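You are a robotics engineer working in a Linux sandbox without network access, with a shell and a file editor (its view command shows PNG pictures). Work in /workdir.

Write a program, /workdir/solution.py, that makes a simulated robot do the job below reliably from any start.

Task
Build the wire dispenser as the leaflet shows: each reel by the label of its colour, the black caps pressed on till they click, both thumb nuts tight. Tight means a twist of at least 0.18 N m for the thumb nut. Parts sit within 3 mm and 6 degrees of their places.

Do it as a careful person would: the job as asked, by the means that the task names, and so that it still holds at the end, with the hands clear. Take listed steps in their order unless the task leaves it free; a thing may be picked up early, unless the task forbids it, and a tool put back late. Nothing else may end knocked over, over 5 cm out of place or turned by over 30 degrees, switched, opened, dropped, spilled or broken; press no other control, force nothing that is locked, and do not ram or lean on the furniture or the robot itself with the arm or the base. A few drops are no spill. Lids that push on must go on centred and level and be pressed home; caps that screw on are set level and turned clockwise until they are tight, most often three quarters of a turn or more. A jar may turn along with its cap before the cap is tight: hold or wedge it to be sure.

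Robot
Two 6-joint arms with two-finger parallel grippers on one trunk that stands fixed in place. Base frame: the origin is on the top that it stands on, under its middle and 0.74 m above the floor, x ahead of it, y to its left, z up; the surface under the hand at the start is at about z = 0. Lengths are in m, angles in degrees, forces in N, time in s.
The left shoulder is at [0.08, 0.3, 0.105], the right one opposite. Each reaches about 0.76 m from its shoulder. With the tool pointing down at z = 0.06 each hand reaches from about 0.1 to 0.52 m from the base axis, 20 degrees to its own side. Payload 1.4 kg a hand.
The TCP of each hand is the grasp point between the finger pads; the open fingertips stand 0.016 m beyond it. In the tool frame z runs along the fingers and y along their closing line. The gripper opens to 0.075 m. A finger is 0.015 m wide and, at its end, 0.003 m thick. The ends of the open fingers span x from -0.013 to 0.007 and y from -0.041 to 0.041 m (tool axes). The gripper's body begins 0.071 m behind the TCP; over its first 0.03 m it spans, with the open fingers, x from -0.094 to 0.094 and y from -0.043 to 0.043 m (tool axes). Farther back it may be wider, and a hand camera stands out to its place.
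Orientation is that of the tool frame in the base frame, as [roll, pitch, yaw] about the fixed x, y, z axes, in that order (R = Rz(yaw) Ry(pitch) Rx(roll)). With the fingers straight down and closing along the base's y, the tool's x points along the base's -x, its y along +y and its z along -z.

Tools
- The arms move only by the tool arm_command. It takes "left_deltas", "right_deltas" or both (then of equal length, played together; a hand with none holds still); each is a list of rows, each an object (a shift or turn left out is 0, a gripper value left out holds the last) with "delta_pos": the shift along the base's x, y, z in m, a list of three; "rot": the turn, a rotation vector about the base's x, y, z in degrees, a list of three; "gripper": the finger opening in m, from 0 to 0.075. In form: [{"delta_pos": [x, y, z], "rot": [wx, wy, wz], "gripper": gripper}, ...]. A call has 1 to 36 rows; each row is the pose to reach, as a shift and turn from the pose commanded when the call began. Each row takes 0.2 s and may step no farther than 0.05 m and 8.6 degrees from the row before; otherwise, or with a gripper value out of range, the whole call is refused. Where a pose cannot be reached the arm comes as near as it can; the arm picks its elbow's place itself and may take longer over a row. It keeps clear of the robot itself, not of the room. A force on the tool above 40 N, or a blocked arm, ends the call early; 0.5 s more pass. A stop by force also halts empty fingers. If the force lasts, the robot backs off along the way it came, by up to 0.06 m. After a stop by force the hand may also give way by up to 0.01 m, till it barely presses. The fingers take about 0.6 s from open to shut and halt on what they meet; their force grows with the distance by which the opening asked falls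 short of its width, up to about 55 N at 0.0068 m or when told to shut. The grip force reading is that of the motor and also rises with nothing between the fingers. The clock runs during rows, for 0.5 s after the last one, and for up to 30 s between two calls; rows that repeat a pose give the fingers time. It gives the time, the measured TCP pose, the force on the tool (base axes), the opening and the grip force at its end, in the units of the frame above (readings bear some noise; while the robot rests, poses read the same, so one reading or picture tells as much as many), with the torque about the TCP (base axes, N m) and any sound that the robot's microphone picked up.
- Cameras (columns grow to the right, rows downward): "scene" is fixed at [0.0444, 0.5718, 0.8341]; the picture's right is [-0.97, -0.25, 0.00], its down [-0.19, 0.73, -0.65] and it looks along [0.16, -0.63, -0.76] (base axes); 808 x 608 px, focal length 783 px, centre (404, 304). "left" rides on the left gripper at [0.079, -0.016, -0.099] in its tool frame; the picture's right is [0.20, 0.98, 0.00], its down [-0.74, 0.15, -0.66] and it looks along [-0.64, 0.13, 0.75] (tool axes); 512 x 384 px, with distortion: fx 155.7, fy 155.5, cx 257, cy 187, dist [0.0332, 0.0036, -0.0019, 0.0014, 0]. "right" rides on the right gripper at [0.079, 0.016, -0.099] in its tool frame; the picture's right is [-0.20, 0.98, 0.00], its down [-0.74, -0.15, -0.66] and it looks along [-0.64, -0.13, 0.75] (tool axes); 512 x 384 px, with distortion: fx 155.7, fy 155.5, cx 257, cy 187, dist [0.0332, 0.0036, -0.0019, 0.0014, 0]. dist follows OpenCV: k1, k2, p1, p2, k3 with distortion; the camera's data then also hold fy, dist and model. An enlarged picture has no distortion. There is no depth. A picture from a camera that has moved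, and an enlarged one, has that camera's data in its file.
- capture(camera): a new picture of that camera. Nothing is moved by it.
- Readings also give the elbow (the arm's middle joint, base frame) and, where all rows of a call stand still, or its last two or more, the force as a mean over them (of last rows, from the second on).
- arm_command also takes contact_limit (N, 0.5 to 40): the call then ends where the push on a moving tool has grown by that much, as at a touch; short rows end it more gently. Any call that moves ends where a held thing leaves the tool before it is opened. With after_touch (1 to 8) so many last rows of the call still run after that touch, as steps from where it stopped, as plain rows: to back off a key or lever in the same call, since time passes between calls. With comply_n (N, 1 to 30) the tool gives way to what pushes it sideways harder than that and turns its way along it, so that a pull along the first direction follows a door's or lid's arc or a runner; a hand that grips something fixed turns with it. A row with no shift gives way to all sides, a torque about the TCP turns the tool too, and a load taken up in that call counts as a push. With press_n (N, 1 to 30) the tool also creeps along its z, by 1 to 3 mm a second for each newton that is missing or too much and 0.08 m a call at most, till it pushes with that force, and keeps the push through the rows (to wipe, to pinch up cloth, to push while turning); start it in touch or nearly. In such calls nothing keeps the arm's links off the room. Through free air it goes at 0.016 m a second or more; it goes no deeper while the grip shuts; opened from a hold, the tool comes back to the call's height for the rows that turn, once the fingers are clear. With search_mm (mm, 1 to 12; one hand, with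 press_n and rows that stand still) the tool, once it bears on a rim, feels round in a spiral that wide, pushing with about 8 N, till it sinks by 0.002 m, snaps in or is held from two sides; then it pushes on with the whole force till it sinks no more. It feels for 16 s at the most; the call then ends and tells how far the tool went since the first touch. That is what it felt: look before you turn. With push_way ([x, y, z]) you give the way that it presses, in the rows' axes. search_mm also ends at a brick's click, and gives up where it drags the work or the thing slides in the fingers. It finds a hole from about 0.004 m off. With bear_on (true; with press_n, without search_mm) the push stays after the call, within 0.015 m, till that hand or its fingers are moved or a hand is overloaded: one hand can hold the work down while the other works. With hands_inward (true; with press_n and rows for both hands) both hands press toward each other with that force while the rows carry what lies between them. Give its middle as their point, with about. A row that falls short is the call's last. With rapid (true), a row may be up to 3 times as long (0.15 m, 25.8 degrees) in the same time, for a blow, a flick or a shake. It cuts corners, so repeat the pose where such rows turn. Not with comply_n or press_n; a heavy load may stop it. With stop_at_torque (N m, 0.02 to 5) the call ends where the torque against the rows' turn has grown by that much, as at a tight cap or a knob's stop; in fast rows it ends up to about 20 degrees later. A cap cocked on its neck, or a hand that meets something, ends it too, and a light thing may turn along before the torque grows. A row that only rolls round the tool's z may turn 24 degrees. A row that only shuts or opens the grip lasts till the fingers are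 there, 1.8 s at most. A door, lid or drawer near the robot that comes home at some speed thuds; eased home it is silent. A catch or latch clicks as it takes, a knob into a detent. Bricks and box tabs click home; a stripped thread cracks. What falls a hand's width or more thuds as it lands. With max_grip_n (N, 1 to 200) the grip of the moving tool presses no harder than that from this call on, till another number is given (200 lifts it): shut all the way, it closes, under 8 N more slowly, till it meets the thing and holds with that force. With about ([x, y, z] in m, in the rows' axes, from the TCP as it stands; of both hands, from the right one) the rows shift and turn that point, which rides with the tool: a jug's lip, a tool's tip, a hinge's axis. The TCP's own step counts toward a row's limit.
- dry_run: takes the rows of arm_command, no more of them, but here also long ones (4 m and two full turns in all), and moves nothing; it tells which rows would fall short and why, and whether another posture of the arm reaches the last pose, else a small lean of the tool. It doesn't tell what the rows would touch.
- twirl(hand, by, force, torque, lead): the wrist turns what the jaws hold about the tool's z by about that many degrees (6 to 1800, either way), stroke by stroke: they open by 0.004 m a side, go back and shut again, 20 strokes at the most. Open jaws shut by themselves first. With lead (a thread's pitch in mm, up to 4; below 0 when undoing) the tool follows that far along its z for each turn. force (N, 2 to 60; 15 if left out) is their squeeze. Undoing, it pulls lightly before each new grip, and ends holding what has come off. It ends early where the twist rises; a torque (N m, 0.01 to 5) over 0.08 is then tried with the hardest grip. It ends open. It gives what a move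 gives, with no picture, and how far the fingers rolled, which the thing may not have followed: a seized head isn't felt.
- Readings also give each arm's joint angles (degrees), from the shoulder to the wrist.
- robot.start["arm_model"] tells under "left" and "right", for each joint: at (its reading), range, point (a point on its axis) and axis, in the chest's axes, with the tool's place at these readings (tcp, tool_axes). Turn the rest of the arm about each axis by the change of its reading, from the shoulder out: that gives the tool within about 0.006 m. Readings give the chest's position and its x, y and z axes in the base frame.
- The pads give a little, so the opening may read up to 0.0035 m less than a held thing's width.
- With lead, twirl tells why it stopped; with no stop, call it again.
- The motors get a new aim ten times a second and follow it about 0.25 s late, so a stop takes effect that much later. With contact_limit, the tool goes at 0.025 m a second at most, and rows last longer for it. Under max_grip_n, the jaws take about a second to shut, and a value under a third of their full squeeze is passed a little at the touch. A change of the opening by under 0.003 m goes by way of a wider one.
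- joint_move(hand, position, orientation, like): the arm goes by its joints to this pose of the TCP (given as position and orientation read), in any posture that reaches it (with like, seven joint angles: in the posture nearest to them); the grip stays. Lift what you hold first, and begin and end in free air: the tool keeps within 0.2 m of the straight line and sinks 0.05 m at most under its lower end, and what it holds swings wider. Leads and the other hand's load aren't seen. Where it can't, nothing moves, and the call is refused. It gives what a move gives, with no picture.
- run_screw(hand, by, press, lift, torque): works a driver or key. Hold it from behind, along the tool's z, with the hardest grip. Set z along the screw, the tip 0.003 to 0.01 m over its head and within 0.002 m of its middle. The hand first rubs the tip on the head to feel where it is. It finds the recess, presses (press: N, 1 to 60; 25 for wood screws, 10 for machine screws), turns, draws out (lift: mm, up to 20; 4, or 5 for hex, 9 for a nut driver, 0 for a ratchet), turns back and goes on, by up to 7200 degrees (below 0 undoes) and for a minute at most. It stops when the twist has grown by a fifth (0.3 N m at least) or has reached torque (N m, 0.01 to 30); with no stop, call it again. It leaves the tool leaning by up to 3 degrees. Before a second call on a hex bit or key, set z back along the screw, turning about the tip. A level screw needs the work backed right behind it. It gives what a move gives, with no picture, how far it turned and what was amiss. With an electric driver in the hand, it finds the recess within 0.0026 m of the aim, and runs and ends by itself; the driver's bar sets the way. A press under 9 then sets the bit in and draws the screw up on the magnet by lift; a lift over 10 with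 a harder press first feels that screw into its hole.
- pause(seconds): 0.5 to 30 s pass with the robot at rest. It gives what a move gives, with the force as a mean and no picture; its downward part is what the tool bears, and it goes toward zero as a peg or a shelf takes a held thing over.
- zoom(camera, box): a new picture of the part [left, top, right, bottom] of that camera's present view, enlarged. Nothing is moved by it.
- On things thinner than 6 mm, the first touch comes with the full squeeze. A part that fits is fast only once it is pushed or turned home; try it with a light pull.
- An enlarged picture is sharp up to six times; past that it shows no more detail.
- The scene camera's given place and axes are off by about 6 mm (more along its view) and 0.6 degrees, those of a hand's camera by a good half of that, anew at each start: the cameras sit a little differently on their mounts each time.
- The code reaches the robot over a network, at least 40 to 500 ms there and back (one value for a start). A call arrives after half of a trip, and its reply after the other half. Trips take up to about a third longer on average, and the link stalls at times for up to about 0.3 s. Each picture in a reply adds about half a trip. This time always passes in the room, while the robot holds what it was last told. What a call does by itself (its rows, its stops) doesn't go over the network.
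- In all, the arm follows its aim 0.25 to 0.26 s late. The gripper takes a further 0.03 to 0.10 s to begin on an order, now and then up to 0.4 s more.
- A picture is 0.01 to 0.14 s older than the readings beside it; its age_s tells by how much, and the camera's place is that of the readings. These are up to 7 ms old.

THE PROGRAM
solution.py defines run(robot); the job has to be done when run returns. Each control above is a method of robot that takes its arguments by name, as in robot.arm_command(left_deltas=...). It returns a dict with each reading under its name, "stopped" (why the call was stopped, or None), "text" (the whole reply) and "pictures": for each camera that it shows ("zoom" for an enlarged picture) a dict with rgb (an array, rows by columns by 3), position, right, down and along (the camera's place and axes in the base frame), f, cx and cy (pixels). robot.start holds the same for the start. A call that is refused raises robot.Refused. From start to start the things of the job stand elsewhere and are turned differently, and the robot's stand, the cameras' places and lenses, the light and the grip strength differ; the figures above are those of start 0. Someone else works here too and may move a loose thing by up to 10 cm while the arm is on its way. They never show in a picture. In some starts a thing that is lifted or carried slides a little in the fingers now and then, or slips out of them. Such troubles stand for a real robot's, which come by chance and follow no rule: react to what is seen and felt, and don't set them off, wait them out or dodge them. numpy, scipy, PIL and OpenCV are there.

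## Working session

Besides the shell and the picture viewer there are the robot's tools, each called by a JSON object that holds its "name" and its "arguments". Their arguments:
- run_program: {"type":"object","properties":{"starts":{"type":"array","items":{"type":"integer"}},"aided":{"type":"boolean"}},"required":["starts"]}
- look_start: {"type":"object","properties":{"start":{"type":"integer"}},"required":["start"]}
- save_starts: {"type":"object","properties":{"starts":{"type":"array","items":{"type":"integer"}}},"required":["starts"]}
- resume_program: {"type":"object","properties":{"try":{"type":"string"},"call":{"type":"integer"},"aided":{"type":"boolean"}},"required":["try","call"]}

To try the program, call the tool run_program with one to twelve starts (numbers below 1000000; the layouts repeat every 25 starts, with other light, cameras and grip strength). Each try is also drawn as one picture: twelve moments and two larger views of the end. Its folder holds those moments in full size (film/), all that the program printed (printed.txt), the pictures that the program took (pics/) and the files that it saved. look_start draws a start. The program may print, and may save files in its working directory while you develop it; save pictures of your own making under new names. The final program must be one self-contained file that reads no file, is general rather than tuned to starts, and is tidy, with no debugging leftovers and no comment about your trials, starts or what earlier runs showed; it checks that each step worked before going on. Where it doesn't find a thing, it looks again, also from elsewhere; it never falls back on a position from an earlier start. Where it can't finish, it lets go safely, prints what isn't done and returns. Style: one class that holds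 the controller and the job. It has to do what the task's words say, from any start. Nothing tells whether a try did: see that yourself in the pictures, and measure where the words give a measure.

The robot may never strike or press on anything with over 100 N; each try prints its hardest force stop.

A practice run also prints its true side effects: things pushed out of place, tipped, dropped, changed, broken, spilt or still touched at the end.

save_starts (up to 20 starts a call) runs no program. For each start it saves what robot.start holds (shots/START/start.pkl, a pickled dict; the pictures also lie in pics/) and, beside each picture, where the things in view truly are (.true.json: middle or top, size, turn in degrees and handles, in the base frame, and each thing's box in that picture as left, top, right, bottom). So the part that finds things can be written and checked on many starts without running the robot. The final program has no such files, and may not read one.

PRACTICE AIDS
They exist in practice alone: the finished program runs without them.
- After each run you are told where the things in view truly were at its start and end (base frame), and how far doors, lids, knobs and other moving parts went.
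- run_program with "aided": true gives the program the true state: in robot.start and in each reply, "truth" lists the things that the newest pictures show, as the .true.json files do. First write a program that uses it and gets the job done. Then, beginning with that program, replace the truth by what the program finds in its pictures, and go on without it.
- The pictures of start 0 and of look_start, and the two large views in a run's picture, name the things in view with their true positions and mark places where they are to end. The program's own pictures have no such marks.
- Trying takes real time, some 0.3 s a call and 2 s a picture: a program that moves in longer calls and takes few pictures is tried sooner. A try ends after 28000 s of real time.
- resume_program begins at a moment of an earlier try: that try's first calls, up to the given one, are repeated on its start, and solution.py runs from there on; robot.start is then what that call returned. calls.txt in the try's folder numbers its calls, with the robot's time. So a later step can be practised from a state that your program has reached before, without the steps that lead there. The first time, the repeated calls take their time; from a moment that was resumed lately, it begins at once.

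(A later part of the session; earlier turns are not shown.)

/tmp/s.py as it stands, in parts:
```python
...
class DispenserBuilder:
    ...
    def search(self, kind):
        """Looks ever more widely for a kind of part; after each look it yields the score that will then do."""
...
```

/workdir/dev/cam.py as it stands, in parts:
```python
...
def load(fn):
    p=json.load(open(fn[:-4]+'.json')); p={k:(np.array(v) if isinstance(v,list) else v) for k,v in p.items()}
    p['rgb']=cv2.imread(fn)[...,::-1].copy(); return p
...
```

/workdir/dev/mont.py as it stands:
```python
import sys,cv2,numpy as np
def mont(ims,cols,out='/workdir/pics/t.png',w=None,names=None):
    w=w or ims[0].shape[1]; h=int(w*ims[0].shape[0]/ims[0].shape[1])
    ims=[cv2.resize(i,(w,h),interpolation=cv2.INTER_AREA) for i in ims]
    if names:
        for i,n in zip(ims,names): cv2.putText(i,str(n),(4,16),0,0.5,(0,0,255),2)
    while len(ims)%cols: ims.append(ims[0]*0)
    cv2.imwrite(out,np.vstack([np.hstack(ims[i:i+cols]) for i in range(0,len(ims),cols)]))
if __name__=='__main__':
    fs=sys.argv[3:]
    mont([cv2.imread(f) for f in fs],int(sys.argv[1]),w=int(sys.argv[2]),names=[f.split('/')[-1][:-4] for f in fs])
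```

{"name": "run_program", "arguments": {"starts": [110,90009,101,104,106,108]}}

```text
start 110: the program ran to its end; ended at 1838 s after 1175 calls; force stops 1, the hardest at 40 N; side effects: none; picture: runs/029_start110/film.png
truly, at the start (base frame, m): felt washer middle [0.177, 0.007, 0.004], turned -91.0 degrees; blue wire reel middle [0.412, 0.19, 0.015], turned -47.0 degrees; nylon roller middle [0.357, -0.324, 0.007], turned 123.0 degrees; felt washer middle [0.472, 0.296, 0.004], turned 23.0 degrees; green wire reel middle [0.589, 0.244, 0.015], turned 174.0 degrees; nylon roller middle [0.257, -0.425, 0.007], turned 36.0 degrees; felt washer middle [0.212, 0.081, 0.004], turned 67.0 degrees; red wire reel middle [0.293, 0.231, 0.015], turned -113.0 degrees; nylon roller middle [0.582, -0.41, 0.007], turned 145.0 degrees; roller guard middle [0.444, -0.343, 0.015], turned -93.0 degrees; spindle cap middle [0.25, -0.243, 0.008], turned 11.0 degrees; spindle cap middle [0.328, -0.258, 0.008], turned -104.0 degrees; spindle cap middle [0.399, -0.228, 0.008], turned 66.0 degrees; thumb nut middle [0.151, -0.399, 0.007], turned -85.0 degrees; thumb nut middle [0.294, -0.322, 0.007], turned 102.0 degrees; yellow jig peg middle [0.405, 0.391, 0.027], turned 90.0 degrees
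truly, at the end (base frame, m): felt washer middle [0.423, 0.006, 0.022], turned -121.0 degrees; blue wire reel middle [0.423, 0.005, 0.041], turned -127.0 degrees; nylon roller middle [0.335, -0.08, 0.025], turned -177.0 degrees; felt washer middle [0.424, -0.166, 0.022], turned -89.0 degrees; green wire reel middle [0.423, -0.081, 0.041], turned 104.0 degrees; nylon roller middle [0.311, -0.051, 0.025], turned 161.0 degrees; felt washer middle [0.423, -0.079, 0.022], turned 45.0 degrees; red wire reel middle [0.423, -0.164, 0.041], turned -162.0 degrees; nylon roller middle [0.312, -0.109, 0.025], turned -156.0 degrees; roller guard middle [0.324, -0.079, 0.036], turned 90.0 degrees; spindle cap middle [0.423, -0.08, 0.065], turned 54.0 degrees; spindle cap middle [0.423, 0.005, 0.065], turned -72.0 degrees; spindle cap middle [0.423, -0.165, 0.065], turned 30.0 degrees; thumb nut middle [0.323, -0.142, 0.046], turned -169.0 degrees; thumb nut middle [0.323, -0.018, 0.046], turned -148.0 degrees; teal t-shirt middle [0.212, -0.739, 0.022]
[1162]   stroke -94 [ 1.  -2.9  4.9] [0.02, 0.01, -0.23] [-0.3, 0.4, -0.1] 0.0239
[1165]     settle [-1.1 -1.7  1.4]
[1166]     settle [-0.4  0.3 -0. ]
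  #1168 t=1824.3 arm_command: stopped in row 3 (right hand): | stopped in row 3 (right hand): the torque grew by the amount asked; the commanded pose is now the measured one
[1168]   stroke -62 [ 1.3 -1.7  4. ] [0.0, 0.02, -0.25] [-3.3, -0.3, 0.3] 0.0238
[1172] sight right 192 30 [0.52 0.24 0.38 4.67 9.3  1.53] [-1.5  0.2  0.5] [ 0.09  0.17 -0.04]
[1173] seated thumb nut 0.99 [0.7 0.2 0.8] [-0.   0.4 -0. ]
The wire dispenser is built.
cpu 208
............................................................................................................................................................................................................................................................................................................................................................................................................................................................................................................................................................................................................................................................................................................................................................................................................................................................................................................................................................................................................................................................................................................................................................................................................................................................................................................................................................................................................................................................................................................................................................................................................................................................................................................................................................................................................................................................................................................................................................................

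start 90009: the program ran to its end; ended at 1313 s after 604 calls; force stops 0; side effects: none; picture: runs/029_start90009/film.png
truly, at the start (base frame, m): felt washer middle [0.466, 0.1, 0.004], turned -96.0 degrees; blue wire reel middle [0.361, 0.189, 0.015], turned 45.0 degrees; nylon roller middle [0.374, -0.531, 0.007], turned 167.0 degrees; felt washer middle [0.171, -0.071, 0.004], turned 22.0 degrees; green wire reel middle [0.424, 0.024, 0.015], turned 148.0 degrees; nylon roller middle [0.193, -0.25, 0.007], turned 44.0 degrees; felt washer middle [0.663, 0.084, 0.004], turned 167.0 degrees; red wire reel middle [0.153, 0.107, 0.015], turned -45.0 degrees; nylon roller middle [0.241, -0.233, 0.007], turned -24.0 degrees; roller guard middle [0.47, -0.427, 0.015], turned -96.0 degrees; spindle cap middle [0.283, -0.354, 0.008], turned 99.0 degrees; spindle cap middle [0.237, -0.343, 0.008], turned 164.0 degrees; spindle cap middle [0.335, -0.347, 0.008], turned 68.0 degrees; thumb nut middle [0.315, -0.474, 0.007], turned 170.0 degrees; thumb nut middle [0.229, -0.503, 0.007], turned -4.0 degrees; yellow jig peg middle [0.405, 0.291, 0.027], turned 90.0 degrees
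truly, at the end (base frame, m): felt washer middle [0.424, -0.095, 0.022], turned -134.0 degrees; blue wire reel middle [0.361, 0.189, 0.015], turned 45.0 degrees; nylon roller middle [0.374, -0.531, 0.007], turned 167.0 degrees; felt washer middle [0.423, -0.179, 0.022], turned 6.0 degrees; green wire reel middle [0.424, 0.024, 0.015], turned 148.0 degrees; felt washer middle [0.685, 0.069, 0.004], turned -178.0 degrees; red wire reel middle [0.162, 0.113, 0.015], turned -41.0 degrees; roller guard middle [0.47, -0.427, 0.015], turned -96.0 degrees; spindle cap middle [0.283, -0.354, 0.008], turned 99.0 degrees; spindle cap middle [0.237, -0.343, 0.008], turned 164.0 degrees; spindle cap middle [0.335, -0.347, 0.008], turned 68.0 degrees; thumb nut middle [0.315, -0.474, 0.007], turned 170.0 degrees; thumb nut middle [0.229, -0.503, 0.007], turned -4.0 degrees; teal t-shirt middle [0.212, -0.839, 0.022]; peg holder middle [0.355, 0.705, 0.011], turned -90.0 degrees
0.09  -0.026] right 125 12 4.1 direct
[587] loose felt washer 0.39 [149.4 121.8  -2. ] [-1.4  3.4 -2. ] up 0.0
[588] loose felt washer 0.14 [ 67.8 196.5   7.5] [-5.  -2.8  7.5] up -0.0
[588] lookout left [0.42 0.43 0.14]
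[594] lookout right [ 0.35 -0.06  0.14]
[599] check right 0.49 w0.08 felt washer 0.08 [531.9 -97.5   2.3] [2.2 0.4 2.3] up 0.0
[600] lookout right [ 0.3  -0.3   0.14]
Stopped: no loose felt washer was found.
Not fitted: felt washer, blue reel, green reel, red reel, black cap, black cap, black cap, nylon roller, nylon roller, nylon roller, guard, thumb nut, thumb nut.
cpu 191
............................................................................................................................................................................................................................................................................................................................................................................................................................................................................................................................................................................................................................................................................................................................................................................................................................................................................................................................................................................................................................................................................................................................................................................................................................................................................................................................................................................................................................................................................................................................................................................................................................................................................................................................................................................................................................................................................................................................................................................

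start 101: the program ran to its end; ended at 1651 s after 862 calls; force stops 0; side effects: none; picture: runs/029_start101/film.png
truly, at the start (base frame, m): felt washer middle [0.166, 0.007, 0.004], turned 32.0 degrees; nylon roller middle [0.211, -0.256, 0.007], turned 108.0 degrees; felt washer middle [0.212, -0.075, 0.004], turned -156.0 degrees; green wire reel middle [0.367, 0.333, 0.015], turned -65.0 degrees; nylon roller middle [0.4, -0.156, 0.007], turned 106.0 degrees; felt washer middle [0.249, 0.295, 0.004], turned -178.0 degrees; red wire reel middle [0.213, 0.144, 0.015], turned -50.0 degrees; nylon roller middle [0.216, -0.14, 0.007], turned 178.0 degrees; roller guard middle [0.502, -0.273, 0.015], turned -100.0 degrees; spindle cap middle [0.266, -0.195, 0.008], turned -68.0 degrees; spindle cap middle [0.298, -0.143, 0.008], turned 16.0 degrees; spindle cap middle [0.423, -0.21, 0.008], turned -64.0 degrees; thumb nut middle [0.226, -0.338, 0.007], turned 121.0 degrees; thumb nut middle [0.428, -0.284, 0.007], turned 56.0 degrees; wooden rest middle [0.502, -0.273, 0.006], turned -100.0 degrees; yellow jig peg middle [0.405, 0.491, 0.027], turned 90.0 degrees
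truly, at the end (base frame, m): blue wire reel middle [0.424, 0.105, 0.041], turned 44.0 degrees; nylon roller middle [0.311, -0.009, 0.025], turned -152.0 degrees; green wire reel middle [0.423, 0.02, 0.041], turned -78.0 degrees; nylon roller middle [0.311, 0.049, 0.025], turned 167.0 degrees; red wire reel middle [0.424, -0.065, 0.041], turned -89.0 degrees; nylon roller middle [0.335, 0.02, 0.025], turned -165.0 degrees; roller guard middle [0.324, 0.02, 0.036], turned -90.0 degrees; spindle cap middle [0.423, 0.02, 0.065], turned -55.0 degrees; spindle cap middle [0.423, 0.105, 0.065], turned 49.0 degrees; spindle cap middle [0.423, -0.065, 0.065], turned -43.0 degrees; thumb nut middle [0.323, -0.042, 0.046], turned 30.0 degrees; thumb nut middle [0.323, 0.082, 0.046], turned -160.0 degrees; teal t-shirt middle [0.212, -0.639, 0.022]; red jig peg middle [0.305, 0.539, 0.027], turned 90.0 degrees; blue jig peg middle [0.305, 0.491, 0.027], turned 90.0 degrees
ured one
[849]   stroke -77 [ 1.2 -1.8  5.1] [-0.01, -0.02, -0.15] [1.2, 2.0, 2.1] 0.0239
[852]     settle [-1.6 -0.6  2.7]
[853]     settle [-0.7  0.7  0.1]
  #855 t=1636.6 arm_command: stopped in row 3 (right hand): | stopped in row 3 (right hand): the torque grew by the amount asked; the commanded pose is now the measured one
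[855]   stroke -51 [ 1.4 -1.5  4.8] [0.05, 0.06, -0.34] [2.1, 3.0, 4.2] 0.0244
[859] sight right 187 25 [0.51 0.24 0.35 5.1  9.6  1.19] [-2.   0.3  0.6] [0.1  0.15 0.05]
[860] seated thumb nut 0.98 [-0.4 -0.3  0.8] [ 0.2 -0.1 -0. ]
The wire dispenser is built.
cpu 82
............................................................................................................................................................................................................................................................................................................................................................................................................................................................................................................................................................................................................................................................................................................................................................................................................................................................................................................................................................................................................................................................................................................................................................................................................................................................................................................................................................................................................................................................................................................................................................................................................................................................................................................................................................................................................................................................................................................................................................................

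start 104: the program ran to its end; ended at 1996 s after 959 calls; force stops 2, the hardest at 40 N; side effects: none; picture: runs/029_start104/film.png
truly, at the start (base frame, m): felt washer middle [0.231, -0.029, 0.004], turned -73.0 degrees; blue wire reel middle [0.375, 0.04, 0.015], turned -28.0 degrees; nylon roller middle [0.148, -0.323, 0.007], turned -148.0 degrees; felt washer middle [0.213, 0.109, 0.004], turned -13.0 degrees; green wire reel middle [0.416, 0.199, 0.015], turned 52.0 degrees; nylon roller middle [0.257, -0.129, 0.007], turned -154.0 degrees; felt washer middle [0.229, -0.215, 0.004], turned 150.0 degrees; red wire reel middle [0.143, -0.047, 0.015], turned -80.0 degrees; nylon roller middle [0.132, -0.393, 0.007], turned -59.0 degrees; roller guard middle [0.467, -0.426, 0.015], turned -85.0 degrees; spindle cap middle [0.262, -0.355, 0.008], turned -159.0 degrees; spindle cap middle [0.313, -0.389, 0.008], turned 76.0 degrees; spindle cap middle [0.394, -0.347, 0.008], turned 76.0 degrees; thumb nut middle [0.285, -0.524, 0.007], turned 45.0 degrees; thumb nut middle [0.38, -0.517, 0.007], turned -117.0 degrees; yellow jig peg middle [0.405, 0.291, 0.027], turned 90.0 degrees
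truly, at the end (base frame, m): felt washer middle [0.423, -0.094, 0.022], turned -133.0 degrees; blue wire reel middle [0.423, -0.094, 0.041], turned -46.0 degrees; nylon roller middle [0.311, -0.209, 0.025], turned 15.0 degrees; felt washer middle [0.424, -0.18, 0.022], turned -79.0 degrees; green wire reel middle [0.423, -0.18, 0.041], turned 15.0 degrees; nylon roller middle [0.334, -0.18, 0.025], turned -142.0 degrees; felt washer middle [0.424, -0.264, 0.022], turned 127.0 degrees; red wire reel middle [0.424, -0.265, 0.041], turned -148.0 degrees; nylon roller middle [0.311, -0.151, 0.025], turned -78.0 degrees; roller guard middle [0.324, -0.179, 0.036], turned 90.0 degrees; spindle cap middle [0.423, -0.095, 0.065], turned -98.0 degrees; spindle cap middle [0.423, -0.18, 0.065], turned 145.0 degrees; spindle cap middle [0.423, -0.265, 0.065], turned 71.0 degrees; thumb nut middle [0.323, -0.118, 0.046], turned -174.0 degrees; thumb nut middle [0.323, -0.242, 0.046], turned 99.0 degrees; teal t-shirt middle [0.212, -0.839, 0.022]
ed one
[946]   stroke -116 [ 0.1 -2.4  4.3] [-0.01, 0.0, -0.18] [0.0, 1.2, 1.5] 0.024
[949]     settle [-2.1 -0.1  1.4]
[950]     settle [-0.6  0.2 -0.4]
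  #952 t=1980.6 arm_command: stopped in row 3 (right hand): | stopped in row 3 (right hand): the torque grew by the amount asked; the commanded pose is now the measured one
[952]   stroke -83 [ 0.9 -2.   4.3] [-0.02, -0.02, -0.37] [3.2, 2.0, 2.2] 0.024
[956] sight right 157 50 [0.37 0.25 0.49 3.69 6.63 1.79] [-0.9  0.3  0.5] [-0.08  0.05 -0.1 ]
[957] seated thumb nut 1.0 [ 0.8 -0.   1.2] [ 0.1  0.5 -0. ]
The wire dispenser is built.
cpu 134
............................................................................................................................................................................................................................................................................................................................................................................................................................................................................................................................................................................................................................................................................................................................................................................................................................................................................................................................................................................................................................................................................................................................................................................................................................................................................................................................................................................................................................................................................................................................................................................................................................................................................................................................................................................................................................................................................................................................................................................

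start 106: the program ran to its end; ended at 2015 s after 950 calls; force stops 0; side effects: none; picture: runs/029_start106/film.png
truly, at the start (base frame, m): felt washer middle [0.208, -0.018, 0.004], turned 40.0 degrees; blue wire reel middle [0.486, 0.372, 0.015], turned 17.0 degrees; nylon roller middle [0.162, -0.11, 0.007], turned 17.0 degrees; felt washer middle [0.24, 0.275, 0.004], turned 80.0 degrees; green wire reel middle [0.589, 0.258, 0.015], turned 53.0 degrees; nylon roller middle [0.355, -0.271, 0.007], turned 124.0 degrees; felt washer middle [0.366, 0.297, 0.004], turned 152.0 degrees; red wire reel middle [0.247, 0.182, 0.015], turned 139.0 degrees; nylon roller middle [0.245, -0.182, 0.007], turned 86.0 degrees; roller guard middle [0.445, -0.289, 0.015], turned -82.0 degrees; spindle cap middle [0.299, -0.239, 0.008], turned 82.0 degrees; spindle cap middle [0.361, -0.219, 0.008], turned -167.0 degrees; spindle cap middle [0.454, -0.181, 0.008], turned 75.0 degrees; thumb nut middle [0.22, -0.359, 0.007], turned -163.0 degrees; thumb nut middle [0.341, -0.366, 0.007], turned -102.0 degrees; wooden rest middle [0.445, -0.289, 0.006], turned -82.0 degrees
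truly, at the end (base frame, m): 
d one
[937]   stroke -82 [ 1.4 -1.7  4.5] [-0.03, -0.07, -0.17] [0.3, 1.5, 1.1] 0.0249
[940]     settle [-2.8 -1.6  1.4]
[941]     settle [1.2 0.4 1. ]
  #943 t=1999.1 arm_command: stopped in row 4 (right hand): | stopped in row 4 (right hand): the torque grew by the amount asked; the commanded pose is now the measured one
[943]   stroke -68 [ 2.3 -3.2  5.5] [-0.08, -0.02, -0.15] [2.7, 3.5, 3.3] 0.0241
[947] sight right 199 56 [0.37 0.24 0.42 3.6  6.32 1.44] [-0.9  0.4  0.3] [-0.02  0.04  0.07]
[948] seated thumb nut 0.97 [ 0.4 -0.1 -0.9] [ 0.2  0.2 -0. ]
The wire dispenser is built.
cpu 116
.....................................................................................................................................................................................................................................................................................................................................................................................................................................................................................................................................................................................................................................................................................................................................................................................................................................................................................................................................................................................................................................................................................................................................................................................................................................................................................................................................................................................................................................................................................................................................................................................................................................................................................................................................................................................................................................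.......................................................................................................................................

start 108: the program ran to its end; ended at 1594 s after 901 calls; force stops 0; side effects: none; picture: runs/029_start108/film.png
truly, at the start (base frame, m): felt washer middle [0.23, 0.237, 0.004], turned -163.0 degrees; blue wire reel middle [0.346, 0.161, 0.015], turned 137.0 degrees; nylon roller middle [0.214, -0.181, 0.007], turned 136.0 degrees; felt washer middle [0.264, 0.102, 0.004], turned -26.0 degrees; green wire reel middle [0.488, 0.175, 0.015], turned 22.0 degrees; nylon roller middle [0.199, -0.243, 0.007], turned 178.0 degrees; felt washer middle [0.415, 0.314, 0.004], turned 11.0 degrees; red wire reel middle [0.132, 0.097, 0.015], turned -141.0 degrees; nylon roller middle [0.2, -0.011, 0.007], turned -30.0 degrees; roller guard middle [0.485, -0.352, 0.015], turned -100.0 degrees; spindle cap middle [0.168, -0.291, 0.008], turned 9.0 degrees; spindle cap middle [0.285, -0.238, 0.008], turned -25.0 degrees; spindle cap middle [0.353, -0.285, 0.008], turned 31.0 degrees; thumb nut middle [0.379, -0.333, 0.007], turned 130.0 degrees; yellow jig peg middle [0.405, 0.391, 0.027], turned 90.0 degrees; yellow jig peg middle [0.355, 0.391, 0.027], turned 90.0 degrees
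truly, at the end (base frame, m): felt washer middle [0.424, -0.164, 0.022], turned -171.0 degrees; blue wire reel middle [0.424, 0.005, 0.041], turned 125.0 degrees; nylon roller middle [0.311, -0.051, 0.025], turned 172.0 degrees; green wire reel middle [0.423, -0.08, 0.041], turned -53.0 degrees; nylon roller middle [0.311, -0.109, 0.025], turned -87.0 degrees; red wire reel middle [0.423, -0.164, 0.041], turned 158.0 degrees; nylon roller middle [0.335, -0.08, 0.025], turned -19.0 degrees; roller guard middle [0.323, -0.08, 0.036], turned -90.0 degrees; spindle cap middle [0.423, -0.165, 0.065], turned 71.0 degrees; spindle cap middle [0.423, -0.08, 0.065], turned -39.0 degrees; spindle cap middle [0.423, 0.005, 0.065], turned 54.0 degrees; thumb nut middle [0.323, -0.142, 0.046], turned 17.0 degrees; thumb nut middle [0.323, -0.018, 0.046], turned -117.0 degrees; teal t-shirt middle [0.212, -0.739, 0.022]; red jig peg middle [0.305, 0.439, 0.027], turned 90.0 degrees
mmanded pose is now the measured one
[889]   stroke -90 [ 0.9 -1.9  4.7] [0.0, -0.13, -0.27] [-1.1, 0.5, 1.0] 0.0241
[892]     settle [-0.3 -1.1  1.6]
  #894 t=1580.3 arm_command: stopped in row 3 (right hand): | stopped in row 3 (right hand): the torque grew by the amount asked; the commanded pose is now the measured one
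[894]   stroke -63 [ 1.7 -3.2  5.4] [-0.01, -0.01, -0.33] [-1.2, 0.1, 0.5] 0.0243
[898] sight right 185 23 [ 0.62  0.27  0.39  5.07 10.58  1.79] [-1.2 -0.4  0.3] [0.14 0.08 0.01]
[899] seated thumb nut 0.99 [ 0.2 -0.1 -0.9] [0.3 0.3 0. ]
The wire dispenser is built.
cpu 109
............................................................................................................................................................................................................................................................................................................................................................................................................................................................................................................................................................................................................................................................................................................................................................................................................................................................................................................................................................................................................................................................................................................................................................................................................................................................................................................................................................................................................................................................................................................................................................................................................................................................................................................................................................................................................................................................................................................................................................................
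```

```bash
cd /workdir; for s in 110 101 104 106 108; do echo "== $s"; grep -E "SABOT|secure|heard|DROPPED|RECOVERED|LOST|force|loose\.$" runs/029_start$s/printed.txt | cut -c1-130; done; echo; grep -vE "check|^   [a-z]|sight" runs/029_start90009/printed.txt | awk '/=====/{n++} n>=3' | head -90 | cut -c1-200
```

```text
== 110
  #350 t=489.5 arm_command: None | heard: snap
  #388 t=536.4 arm_command: None | heard: snap
  #421 t=580.2 arm_command: None | heard: snap
[430] SABOTAGE [ 0.048 -0.085] off
  #441 t=598.9 arm_command: None | heard: pop
[448] SABOTAGED 2
[448] secure [0.048 0.085] 2
[463] secure [0.048 0.   ] 2
  #476 t=659.9 arm_command: stopped in row 1 (right hand): | stopped in row 1 (right hand): the force on the tool passed its limit
[477] secure [ 0.048 -0.085] 2
  #567 t=765.7 arm_command: None | heard: snap
[701] DROPPED nylon roller [-0.012  0.064  0.085]
[763] RECOVERED nylon roller
[1009] DROPPED thumb nut [-0.003 -0.106  0.089]
[1074] RECOVERED thumb nut
== 101
  #306 t=506.5 arm_command: None | heard: snap
  #338 t=557.5 arm_command: None | heard: snap
  #372 t=601.5 arm_command: None | heard: snap
[377] SABOTAGE [0.048 0.085] loosen
  #391 t=639.7 arm_command: None | heard: pop
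  #406 t=658.1 arm_command: None | heard: snap
[411] SABOTAGED 3
[483] DROPPED nylon roller [-0.01 -0.02  0.09]
[526] RECOVERED nylon roller
[720] DROPPED thumb nut [-0.009 -0.     0.09 ]
[760] RECOVERED thumb nut
== 104
  #290 t=525.1 arm_command: None | heard: snap
  #319 t=576.1 arm_command: None | heard: snap
  #348 t=625.5 arm_command: None | heard: snap
[357] SABOTAGE [ 0.048 -0.085] off
  #368 t=651.8 arm_command: None | heard: pop
[375] SABOTAGED 2
[375] secure [0.048 0.085] 2
  #389 t=697.8 arm_command: stopped in row 1 (right hand): | stopped in row 1 (right hand): the force on the tool passed its limit
[390] secure [0.048 0.   ] 2
  #403 t=725.7 arm_command: stopped in row 1 (right hand): | stopped in row 1 (right hand): the force on the tool passed its limit
[404] secure [ 0.048 -0.085] 2
  #468 t=829.1 arm_command: None | heard: snap
[546] DROPPED nylon roller [-0.003 -0.053  0.088]
[588] RECOVERED nylon roller
[757] DROPPED thumb nut [-0.015  0.012  0.091]
[854] RECOVERED thumb nut
== 106
[273] LOST red reel
  #366 t=678.5 arm_command: None | heard: snap
  #397 t=732.2 arm_command: None | heard: snap
  #428 t=786.5 arm_command: None | heard: snap
[437] SABOTAGE [ 0.048 -0.085] loosen
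  #447 t=811.5 arm_command: None | heard: pop
  #455 t=819.2 arm_command: None | heard: snap
[456] SABOTAGED 3
[527] DROPPED nylon roller [-0.042  0.053  0.09 ]
[599] RECOVERED nylon roller
[800] DROPPED thumb nut [-0.012 -0.025  0.09 ]
[841] RECOVERED thumb nut
== 108
  #333 t=526.9 arm_command: None | heard: snap
  #373 t=576.5 arm_command: None | heard: snap
  #409 t=628.8 arm_command: None | heard: snap
[418] SABOTAGE [0.048 0.085] off
[502] DROPPED nylon roller [-0.005  0.007  0.089]
[546] RECOVERED nylon roller
[729] DROPPED thumb nut [-0.009  0.074  0.09 ]
[806] RECOVERED thumb nut

[264] ===== felt washer [ 0.048 -0.085] 419.7
[303] survey 
[303] lookout right [ 0.42 -0.17  0.14]
[306] lookout right [ 0.22 -0.59  0.14]
[309] lookout left [0.44 0.3  0.14]
[314] lookout left [0.29 0.22 0.14]
[317] lookout right [ 0.42 -0.43  0.14]
[321] lookout right [ 0.29 -0.22  0.14]
[324] lookout right [ 0.18 -0.51  0.14]
[328] lookout left [0.24 0.45 0.14]
[333] lookout right [ 0.42 -0.17  0.14]
[338] lookout left [0.18 0.09 0.14]
[344] lookout left [0.44 0.3  0.14]
[348] lookout right [ 0.18 -0.09  0.14]
[354] lookout right [ 0.35 -0.54  0.14]
[357] lookout left [0.42 0.17 0.14]
[364] lookout right [ 0.44 -0.3   0.14]
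[368] lookout left [0.18 0.51 0.14]
[372] lookout right [ 0.35 -0.54  0.14]
[376] lookout left [0.42 0.43 0.14]
[381] lookout right [ 0.44 -0.3   0.14]
[386] lookout left [0.42 0.17 0.14]
[393] lookout right [ 0.29 -0.38  0.14]
[397] lookout left [0.3  0.3  0.14]
[404] lookout right [ 0.42 -0.43  0.14]
[408] lookout right [ 0.18 -0.09  0.14]
[411] lookout left [0.42 0.43 0.14]
[417] lookout right [ 0.35 -0.06  0.14]
[465] survey 
[479] lookout right [ 0.42 -0.17  0.14]
[484] lookout right [ 0.22 -0.59  0.14]
[487] lookout left [0.44 0.3  0.14]
[492] lookout left [0.29 0.22 0.14]
[495] lookout right [ 0.42 -0.43  0.14]
[499] lookout right [ 0.29 -0.22  0.14]
[502] lookout right [ 0.42 -0.17  0.14]
[506] lookout left [0.18 0.09 0.14]
[511] lookout left [0.44 0.3  0.14]
[514] lookout right [ 0.24 -0.45  0.14]
[518] lookout left [0.29 0.38 0.14]
[523] lookout right [ 0.18 -0.09  0.14]
[528] lookout right [ 0.35 -0.54  0.14]
[532] lookout left [0.42 0.17 0.14]
[536] lookout right [ 0.44 -0.3   0.14]
[540] lookout right [ 0.35 -0.54  0.14]
[543] lookout right [ 0.1  -0.54  0.14]
[546] lookout left [0.42 0.17 0.14]
[551] pick felt washer [0.531 0.013 0.   ] right -11 30 0.49 direct
[556] loose felt washer 0.12 [546.5   4.2   6.4] [0.4 0.4 6.4] up -0.0
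[557] loose felt washer 0.22 [550.8 -78.1   0. ] [ 7.5 -2.7  0. ] up 0.0
[557] lookout left [0.1  0.54 0.14]
[561] lookout right [ 0.44 -0.3   0.14]
[566] lookout left [0.42 0.43 0.14]
[570] lookout right [ 0.42 -0.43  0.14]
[574] lookout left [0.18 0.09 0.14]
[580] pick felt washer [ 0.152  0.09  -0.026] right 125 12 4.1 direct
[587] loose felt washer 0.39 [149.4 121.8  -2. ] [-1.4  3.4 -2. ] up 0.0
[588] loose felt washer 0.14 [ 67.8 196.5   7.5] [-5.  -2.8  7.5] up -0.0
[588] lookout left [0.42 0.43 0.14]
[594] lookout right [ 0.35 -0.06  0.14]
[600] lookout right [ 0.3  -0.3   0.14]
Stopped: no loose felt washer was found.
Not fitted: felt washer, blue reel, green reel, red reel, black cap, black cap, black cap, nylon roller, nylon roller, nylon roller, guard, thumb nut, thumb nut.
cpu 191
........................................................................................................................................................................................................
```

```bash
cd /workdir; f=runs/029_start90009/printed.txt; grep -vE "check|^   [a-eg-z]|sight" $f | awk '/=====/{n++} n<3' | cut -c1-220; grep -E "check.*felt washer .* \[ ?6[5-9]" $f | cut -c1-150; echo; grep -A22 SABOTAGE runs/029_start108/printed.txt | cut -c1-160 | head -14; python3 - <<'E'
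import pickle
st,L,N=pickle.load(open('runs/029_start104/log.pkl','rb'))
for i in range(383,391): print(i+1,L[i][0],{k:v for k,v in L[i][1].items() if 'deltas' not in k and k!='push_way'},L[i][2].get('right_ft_force'),L[i][2].get('right_position'))
E
```

```text
[4] base scene ('blue', 'green', 'red') 225 0.82 [ 0.37860681 -0.18556966  0.02042133] 0.289169973125926
[28] calibrated right [-0.01 -0.67  1.97  1.59  1.56 -2.  ] [ 0.9  1.4 -0.5 -4.4  0.2  2. ] [-0.3 -0.2 -0. ] [ 0.3615 -0.1864  0.018 ] -0.09058515275719363
[54] calibrated left [ 1.05  0.65  0.37 -0.13 -0.84  6.32] [ 0.8 -2.1 -4.1 -1.2 -1.  -3.2] [-0.3  0.   0.1] [ 0.3642 -0.1931  0.0181] -1.3562034833287195
[93] survey 
   felt washer: 0.97@0.462,0.086 
[93] ===== felt washer [0.048 0.085] 100.1
[93] pick felt washer [0.462 0.086 0.   ] right 44 24 0.21 direct
[97] loose felt washer 1.0 [466.7  87.9   6.9] [-7.3 -6.1  6.9] up -0.0
[99] loose felt washer 1.0 [467.   88.    7.5] [0.2 0.1 0.5] up -0.0
[100]     settle [0.7 0.6 4. ]
[101]     settle [-1.3 -1.5 -2.7]
[102]     down [1.3 0.3 2.2]
[103]     down [-0.1 -0.7 -3.5]
[103] take 44 24 0.051 [1.8, 1.5, 0.6]
[104] pick felt washer [0.467 0.088 0.007] left -28 30 0.39 direct
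[110] loose felt washer 1.0 [527.9 125.5  -3.3] [ 7.9 -0.4 -3.3] up 0.0
[110] pick felt washer [ 0.528  0.126 -0.003] left -20 30 0.63 direct
[113] loose felt washer 1.0 [527.4 124.5  -3.8] [ 6.2 -1.7 -3.8] up 0.0
[115] loose felt washer 1.0 [527.1 125.2  -3.8] [-0.3  0.7 -0. ] up -0.0
[116]     settle [-0.1 -1.   0.2]
[117]     down [ 0.2 -0.  -0.5]
[118] take -21 30 0.0369 [-6.1, 1.9, 0.8]
[121] held 0.76 0 [-1.3 -0.5 18.2] [-2.1 -0.5  0.2] 0.7
[123] line [  1.9  -0.6 -64.1] [0. 0. 0.] [-3.7, 3.7, 0.0]
[124]     settle [ 1.  -1.1 -0. ]
[125]     settle [0.1 0.3 0.4]
[126] held 0.78 0 [-1.9 -0.4 19. ] [-0.6  0.1  0.8] 0.4
[128] line [ -0.3   0.8 -52.2] [0. 0. 0.] [0.7, -1.3, 2.6]
[129]     settle [-0.5  0.4  0.3]
[130]     settle [ 2.6 -2.7  0.5]
[131]     settle [-2.5  2.3  0.3]
[132] held 0.76 0 [-2.1 -0.3 19.2] [-0.2  0.1  0.2] 0.2
[134] line [  1.7  -2.7 -52.1] [0. 0. 0.] [-0.2, 0.5, 1.1]
[135]     settle [ 1.3 -0.1 -1.3]
[136]     settle [-1.5  0.3  0. ]
[137]     settle [-0.2 -0.1 -1.5]
[138] held 0.77 0 [-1.7 -0.4 18.8] [ 0.4 -0.1 -0.5] 0.4
[140] line [  0.6  -0.2 -50.3] [0. 0. 0.] [0.7, 0.4, 0.6]
[142] held 0.75 0 [-3.2 -0.2 20.6] [-1.5  0.3  1.8] 2.2
[144] line [-1.9  1.9  0.7] [0. 0. 0.] [-5.2, 4.3, 1.3]
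[149] seated felt washer 0.81 [ 0.9  0.5 -0.5] [-0.2 -0.  -0. ]
[149] ===== felt washer [0.048 0.   ] 228.2
[189] survey 
   felt washer:  
[189] lookout right [ 0.42 -0.17  0.14]
[192] lookout left [0.44 0.3  0.14]
[197] pick felt washer [0.642 0.078 0.   ] left -21 36 6.6 relay
[200] loose felt washer 1.0 [655.9  65.8  -4.2] [ 8.9 -2.7 -4.2] up 0.0
[202] loose felt washer 0.97 [655.3  67.6  -3.2] [-0.5  1.7  1.1] up -0.0
[203]     settle [-0.6  0.5  1.1]
[204]     down [ 0.7 -0.2  0.7]
[205] take -36 41 0.0 [3.6, -0.7, 1.0]
[207] pick felt washer [ 0.655  0.068 -0.003] left -36 41 5.78 relay
[210] loose felt washer 0.98 [678.5  51.3  -2.7] [ 6.2 -4.2 -2.7] up 0.0
[210] lookout right [ 0.22 -0.59  0.14]
[215] lookout left [0.29 0.22 0.14]
[219] lookout right [ 0.42 -0.43  0.14]
[223] lookout right [ 0.29 -0.22  0.14]
[226] pick felt washer [ 0.162 -0.077  0.   ] right 65 6 0.0 direct
[229] loose felt washer 1.0 [164.1 -78.7   2. ] [-0.3 -1.7  2. ] up 0.0
[231] loose felt washer 1.0 [163.8 -79.3   2.5] [-0.3 -0.5  0.5] up 0.0
[232]     settle [-0.2  0.3  1. ]
[233]     down [-0.3  0.3 -0.6]
[234] take 65 6 0.0386 [0.7, 0.3, 1.0]
[237] held 0.93 0 [-3.2  0.2 16.1] [-1.   0.2 -1.3] 0.8
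[239] line [  0.9   0.9 -63.1] [0. 0. 0.] [-0.6, 0.6, 1.6]
[240]     settle [-0.6  0.1 -1.5]
[241]     settle [-0.4 -0.6  0.4]
[242]     settle [1.2 0.2 0.4]
[243] held 0.97 0 [-3.1  0.2 16.1] [ 0.  0. -0.] 0.1
[245] line [ -1.3  -1.1 -52.6] [0. 0. 0.] [-0.7, 0.4, 0.5]
[246]     settle [-0.4  0.6 -0.9]
[247]     settle [-0.6 -0.2  0.1]
[248]     settle [ 0.3 -0.6  0.8]
[249] held 0.99 0 [-3.1  0.2 16. ] [ 0.  0. -0.] 0.1
[251] line [ -0.4   0.9 -53.2] [0. 0. 0.] [-0.3, 0.2, 1.4]
[252]     settle [0.2 0.1 0.2]
[253] held 1.0 0 [-3.5  0.2 16.1] [-0.3  0.   0. ] 0.8
[255] line [ -0.4  -0.4 -51.8] [0. 0. 0.] [-1.5, -0.1, 1.8]
[257] held 0.75 0 [-3.4  0.2 16.1] [ 0.1 -0.  -0. ] 0.8
[259] line [-0.4 -1.1  0.2] [0. 0. 0.] [2.6, 1.0, 9.8]
[264] seated felt washer 0.82 [0.4 0.3 0.3] [-0.2  0.2  0. ]
[313] check left 0.79 w0.58 felt washer 0.59 [670.   59.2  -2.7] [ 6.7 -3.2 -2.7] up 0.0
[347] check left 0.77 w0.59 felt washer 0.6 [668.3  60.3  -2.5] [ 7.3 -3.7 -2.5] up 0.0
[361] check left 0.80 w1.00 felt washer 1.0 [679.5  51.9  -5.5] [11.5 -4.1 -5.5] up 0.0
[390] check left 0.59 w1.00 felt washer 1.0 [679.   52.3  -5.5] [14.  -4.7 -5.5] up 0.0

[418] SABOTAGE [0.048 0.085] off
[421] sight right 127 4 [ 1.17  0.49  0.87  7.38 17.49  3.31] [1.2 0.3 0.5] [ 0.14  0.09 -0.15]
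[422] seated black cap 0.78 [ 0.1 -0.2  0.3] [0.1 0.2 0. ]
[424]     settle [-0.7 -2.2  1. ]
[425]     settle [0.  0.1 0. ]
[426]     down [-0.4  0.1 -3.2]
[426] take 24 18 0.0327 [3.5, 3.4, 1.8]
[426] ===== nylon roller [-0.041  0.   ] 647.2
[426] pick nylon roller [ 0.201 -0.015  0.   ] left -66 12 0.01 direct
[432] loose nylon roller 0.92 [201.5 -14.8   0.1] [-0.2  1.3  0.1] up -0.0
[434] loose nylon roller 0.92 [201.  -14.8   0.3] [-0.5  0.   0.2] up -0.0
[435]     settle [ 0.1  0.8 -0.3]
[436]     down [-0.6 -0.3 -0.1]
[437] take -66 12 0.0223 [-0.1, -0.8, 3.8]
384 arm_command {'max_grip_n': 30} [-6.5, -3.4, 0.8] [0.4242, -0.0929, 0.0786]
385 arm_command {'max_grip_n': 200} [-5.8, -3.5, 0.9] [0.4242, -0.0929, 0.0786]
386 arm_command {'press_n': 12} [-1.1, 0.1, 10.4] [0.4239, -0.0931, 0.0771]
387 arm_command {'press_n': 18} [0.9, 1.1, 17.7] [0.4236, -0.0934, 0.076]
388 arm_command {'press_n': 24} [-0.9, -0.2, 24.7] [0.4234, -0.0932, 0.0746]
389 arm_command {'max_grip_n': 30} [3.2, 2.2, 6.5] [0.4235, -0.0931, 0.0732]
390 arm_command {} [-4.6, -3.2, -2.7] [0.4239, -0.0931, 0.0994]
391 arm_command {} [-4.2, -1.2, -2.0] [0.4226, -0.1795, 0.1108]
```

View /workdir/runs/029_start90009/film.png

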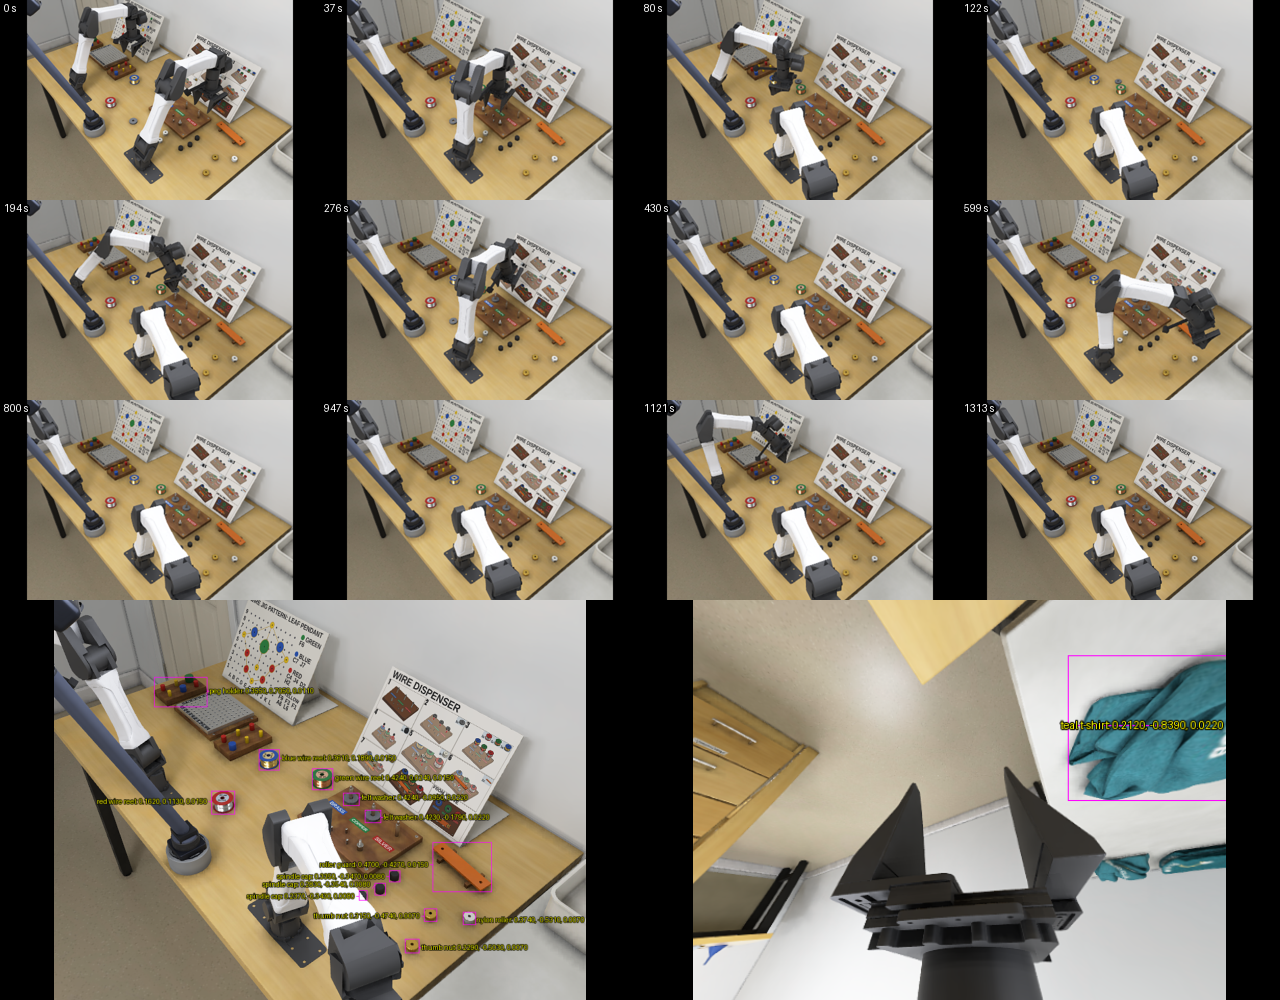

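```bash
cd /workdir/dev; python3 - <<'E'
from replay import *
from mont import mont
ims=[];names=[]
st,L,N=load("029_start90009")
for i in range(200,208): r=L[i-1][2]; print(i,L[i-1][0],r.get('left_position'),r.get('left_orientation'),r.get('left_ft_force'),r.get('left_width'),r.get('left_joint angles'))
for run,calls in (("029_start90009",(199,200,202,210)),):
    for i in calls:
        for p in L[i-1][2]['pictures'].values():
            ims.append(cv2.resize(cv2.imread(p['file']),(512,384))); names.append(i)
import re
for run in ("028_start90009","027_start309"):
    st,L,N=load(run); T=open('/workdir/runs/'+run+'/printed.txt').read().split('\n')
    k=[i for i,l in enumerate(T) if re.search(r'take -?\d+ 41 0.03',l)][0]
    print(run,*T[k-4:k+4],sep='\n')
    c=[int(re.match(r'\[(\d+)',l).group(1)) for l in T[k:k+6] if '] held' in l][0]
    for p in L[c-1][2]['pictures'].values(): ims.append(cv2.resize(cv2.imread(p['file']),(512,384))); names.append(c)
mont(ims,3,names=names)
E
grep -n -A14 "def grasp_pose" ../src/a_geometry.py; grep -n -A10 "def hand_points" ../src/a_geometry.py
cd ..; python3 - <<'E'
import glob,re,numpy as np,collections
D=collections.defaultdict(list);F=collections.Counter();Nn=collections.Counter()
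for f in sorted(glob.glob('runs/0[12][0-9]_start*/printed.txt')):
    if f[5:8] not in('017','027','028','029','021'): continue
    L=open(f).read().split('\n'); kind=None
    for i,l in enumerate(L):
        m=re.search(r'\] pick ([a-z ]+) \[',l)
        if m: kind=m.group(1).split()[-1]
        m=re.search(r'\] take (-?\d+) (-?\d+) ([\d.]+)',l)
        if m:
            lean=int(m.group(2)); Nn[kind,lean]+=1
            if float(m.group(3))<.012: F[kind,lean]+=1; print('EMPTY',f,l)
            for k in L[i+1:i+3]:
                h=re.search(r'\] held [\d.]+ 0 \[.*?\] \[(.*?)\]',k)
                if h: D[kind,lean].append(np.array(h.group(1).split(),float)); break
for k in sorted(Nn):
    if k[1]>=24 and D[k]: print(k,Nn[k],F[k],np.mean(D[k],0).round(1),np.std(D[k],0).round(1))
E
```

```text
200 zoom None None None None None
201 arm_command [0.6557, 0.0883, 0.0276] [173.9, 40.7, 136.3] [3.8, -1.2, 0.5] 0.051 [18.1, 64.4, 0.0, 34.9, 40.7, 79.4, -19.5]
202 zoom None None None None None
203 arm_command [0.6554, 0.0909, 0.0335] [173.0, 41.4, 135.6] [-8.5, 3.0, -0.3] 0.051 [17.9, 62.3, 0.0, 38.1, 38.8, 79.4, -19.9]
204 arm_command [0.657, 0.0901, 0.0216] [173.2, 41.1, 135.8] [-6.2, 2.1, 1.1] 0.051 [17.9, 63.5, 0.0, 38.4, 37.7, 79.4, -19.9]
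205 arm_command [0.6582, 0.0887, 0.0214] [173.2, 41.7, 135.5] [3.6, -0.7, 1.0] 0.0 [17.9, 63.2, 0.0, 39.2, 36.5, 79.1, -19.8]
206 arm_command [0.6586, 0.0889, 0.0218] [173.2, 41.8, 135.5] [-1.9, 0.0, -0.2] 0.0512 [17.9, 63.2, 0.0, 39.1, 36.6, 79.1, -19.8]
207 arm_command [0.6491, 0.0895, 0.0569] [172.9, 41.2, 135.4] [5.4, -1.1, -1.0] 0.0512 [18.3, 60.7, 0.0, 35.9, 42.9, 79.7, -19.8]
028_start90009
[201] loose felt washer 0.96 [655.4  67.   -4. ] [-1.  -0.4  0.1] up 0.0
[202]     settle [-2.9  0.3 -3.4]
[203]     settle [ 1.6 -0.4  1.4]
[204]     down [-3.4  1.2 -1.3]
[205] take -36 41 0.0367 [1.7, -0.2, 2.1]
[206] aside -0.42 [0.242 0.01  0.   ] -98
[208] held 0.88 0 [-1.3 -0.4 19.7] [ 0.5 -0.4  0. ] 1.2
[212] pick felt washer [ 0.242  0.009 -0.   ] right 59 12 0.01 direct
027_start309
[167]     settle [ 2.  -1.2  4. ]
[168]     settle [-2.2  0.7 -2.3]
[169]     down [ 0.7 -0.   2. ]
[170]     down [-0.7  0.4 -1.7]
[171] take -36 41 0.0368 [-9.9, 1.8, -0.2]
[172] aside -0.42 [0.242 0.01  0.   ] -98
[174] held 0.99 0 [-0.5 -0.6 19. ] [-0.4 -0.6  1.3] 0.7
[178] pick felt washer [ 0.241  0.008 -0.   ] right 60 6 0.0 direct
214:def grasp_pose(kind, position, heading, lean):
215-    """The tool pose that has the part's axis on the finger pads and the tips just above its underside."""
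216-    rotation, (end, least, most, _) = tool_rotation(heading, lean), FINGER[0]
217-    contact = np.clip(kind.pad_x + 0.0001 * lean, -0.006, -0.0005)
218-    droop = min(rotation[2, 0] * (x - contact) for x in (least, most))
219-    return frame(position + UP * (kind.tip_height - droop) - rotation @ [contact, 0, end], rotation)
220-
221-
204:def hand_points(opening):
205-    """Points on the fingers, the gripper's body, its camera and the wrist, in tool axes."""
206-    points = [(x, side * (opening / 2 + y), z) for z, least, most, thickness in FINGER
207-              for x in np.linspace(least, most, 3) for y in (0, thickness) for side in (-1, 1)]
208-    points += [(x, y, -0.062) for x in (-0.1, -0.07, -0.03, 0.02) for y in (-0.05, 0, 0.05)]
209-    points += [(x, y, z) for x, z in ((0.06, -0.078), (0.095, -0.098), (0.11, -0.125)) for y in (-0.035, -0.012, 0.012, 0.035)]
210-    points += [(x, y, -0.13) for x in (-0.1, -0.044) for y in (-0.04, 0.04)]
211-    return np.array(points)
212-
213-
214-def grasp_pose(kind, position, heading, lean):
EMPTY runs/017_start42/printed.txt [369] take -29 12 0.0 [-2.2, 1.2, -1.1]
EMPTY runs/029_start90009/printed.txt [205] take -36 41 0.0 [3.6, -0.7, 1.0]
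('cap', 24) 10 0 [ 0.2 -0.   0.5] [0.6 0.  1.4]
('cap', 30) 1 0 [ 1.   0.  -0.7] [0. 0. 0.]
('guard', 24) 2 0 [ 0.4  0.  -1.8] [0.1 0.  0. ]
('nut', 41) 2 0 [-4.2  0.1  4. ] [0. 0. 0.]
('reel', 24) 23 0 [ 0.9  0.  -1.1] [1.7 0.3 0.6]
('reel', 30) 25 0 [ 1.5  0.2 -0.7] [2.1 0.3 0.9]
('reel', 36) 11 0 [ 1.5 -0.2 -0.1] [1.9 0.2 1.3]
('roller', 24) 8 0 [ 0.  -0.  -0.6] [0.3 0.2 0.7]
('washer', 24) 13 0 [-0.2 -0.  -0.7] [2.8 0.2 1.3]
('washer', 30) 14 0 [-1.8 -0.  -0.2] [1.8 0.3 1. ]
('washer', 36) 7 0 [-2.1 -0.1  0.8] [2.4 0.4 1.2]
('washer', 41) 6 1 [-0.9 -1.9 -0.3] [1.  2.3 1.1]
```

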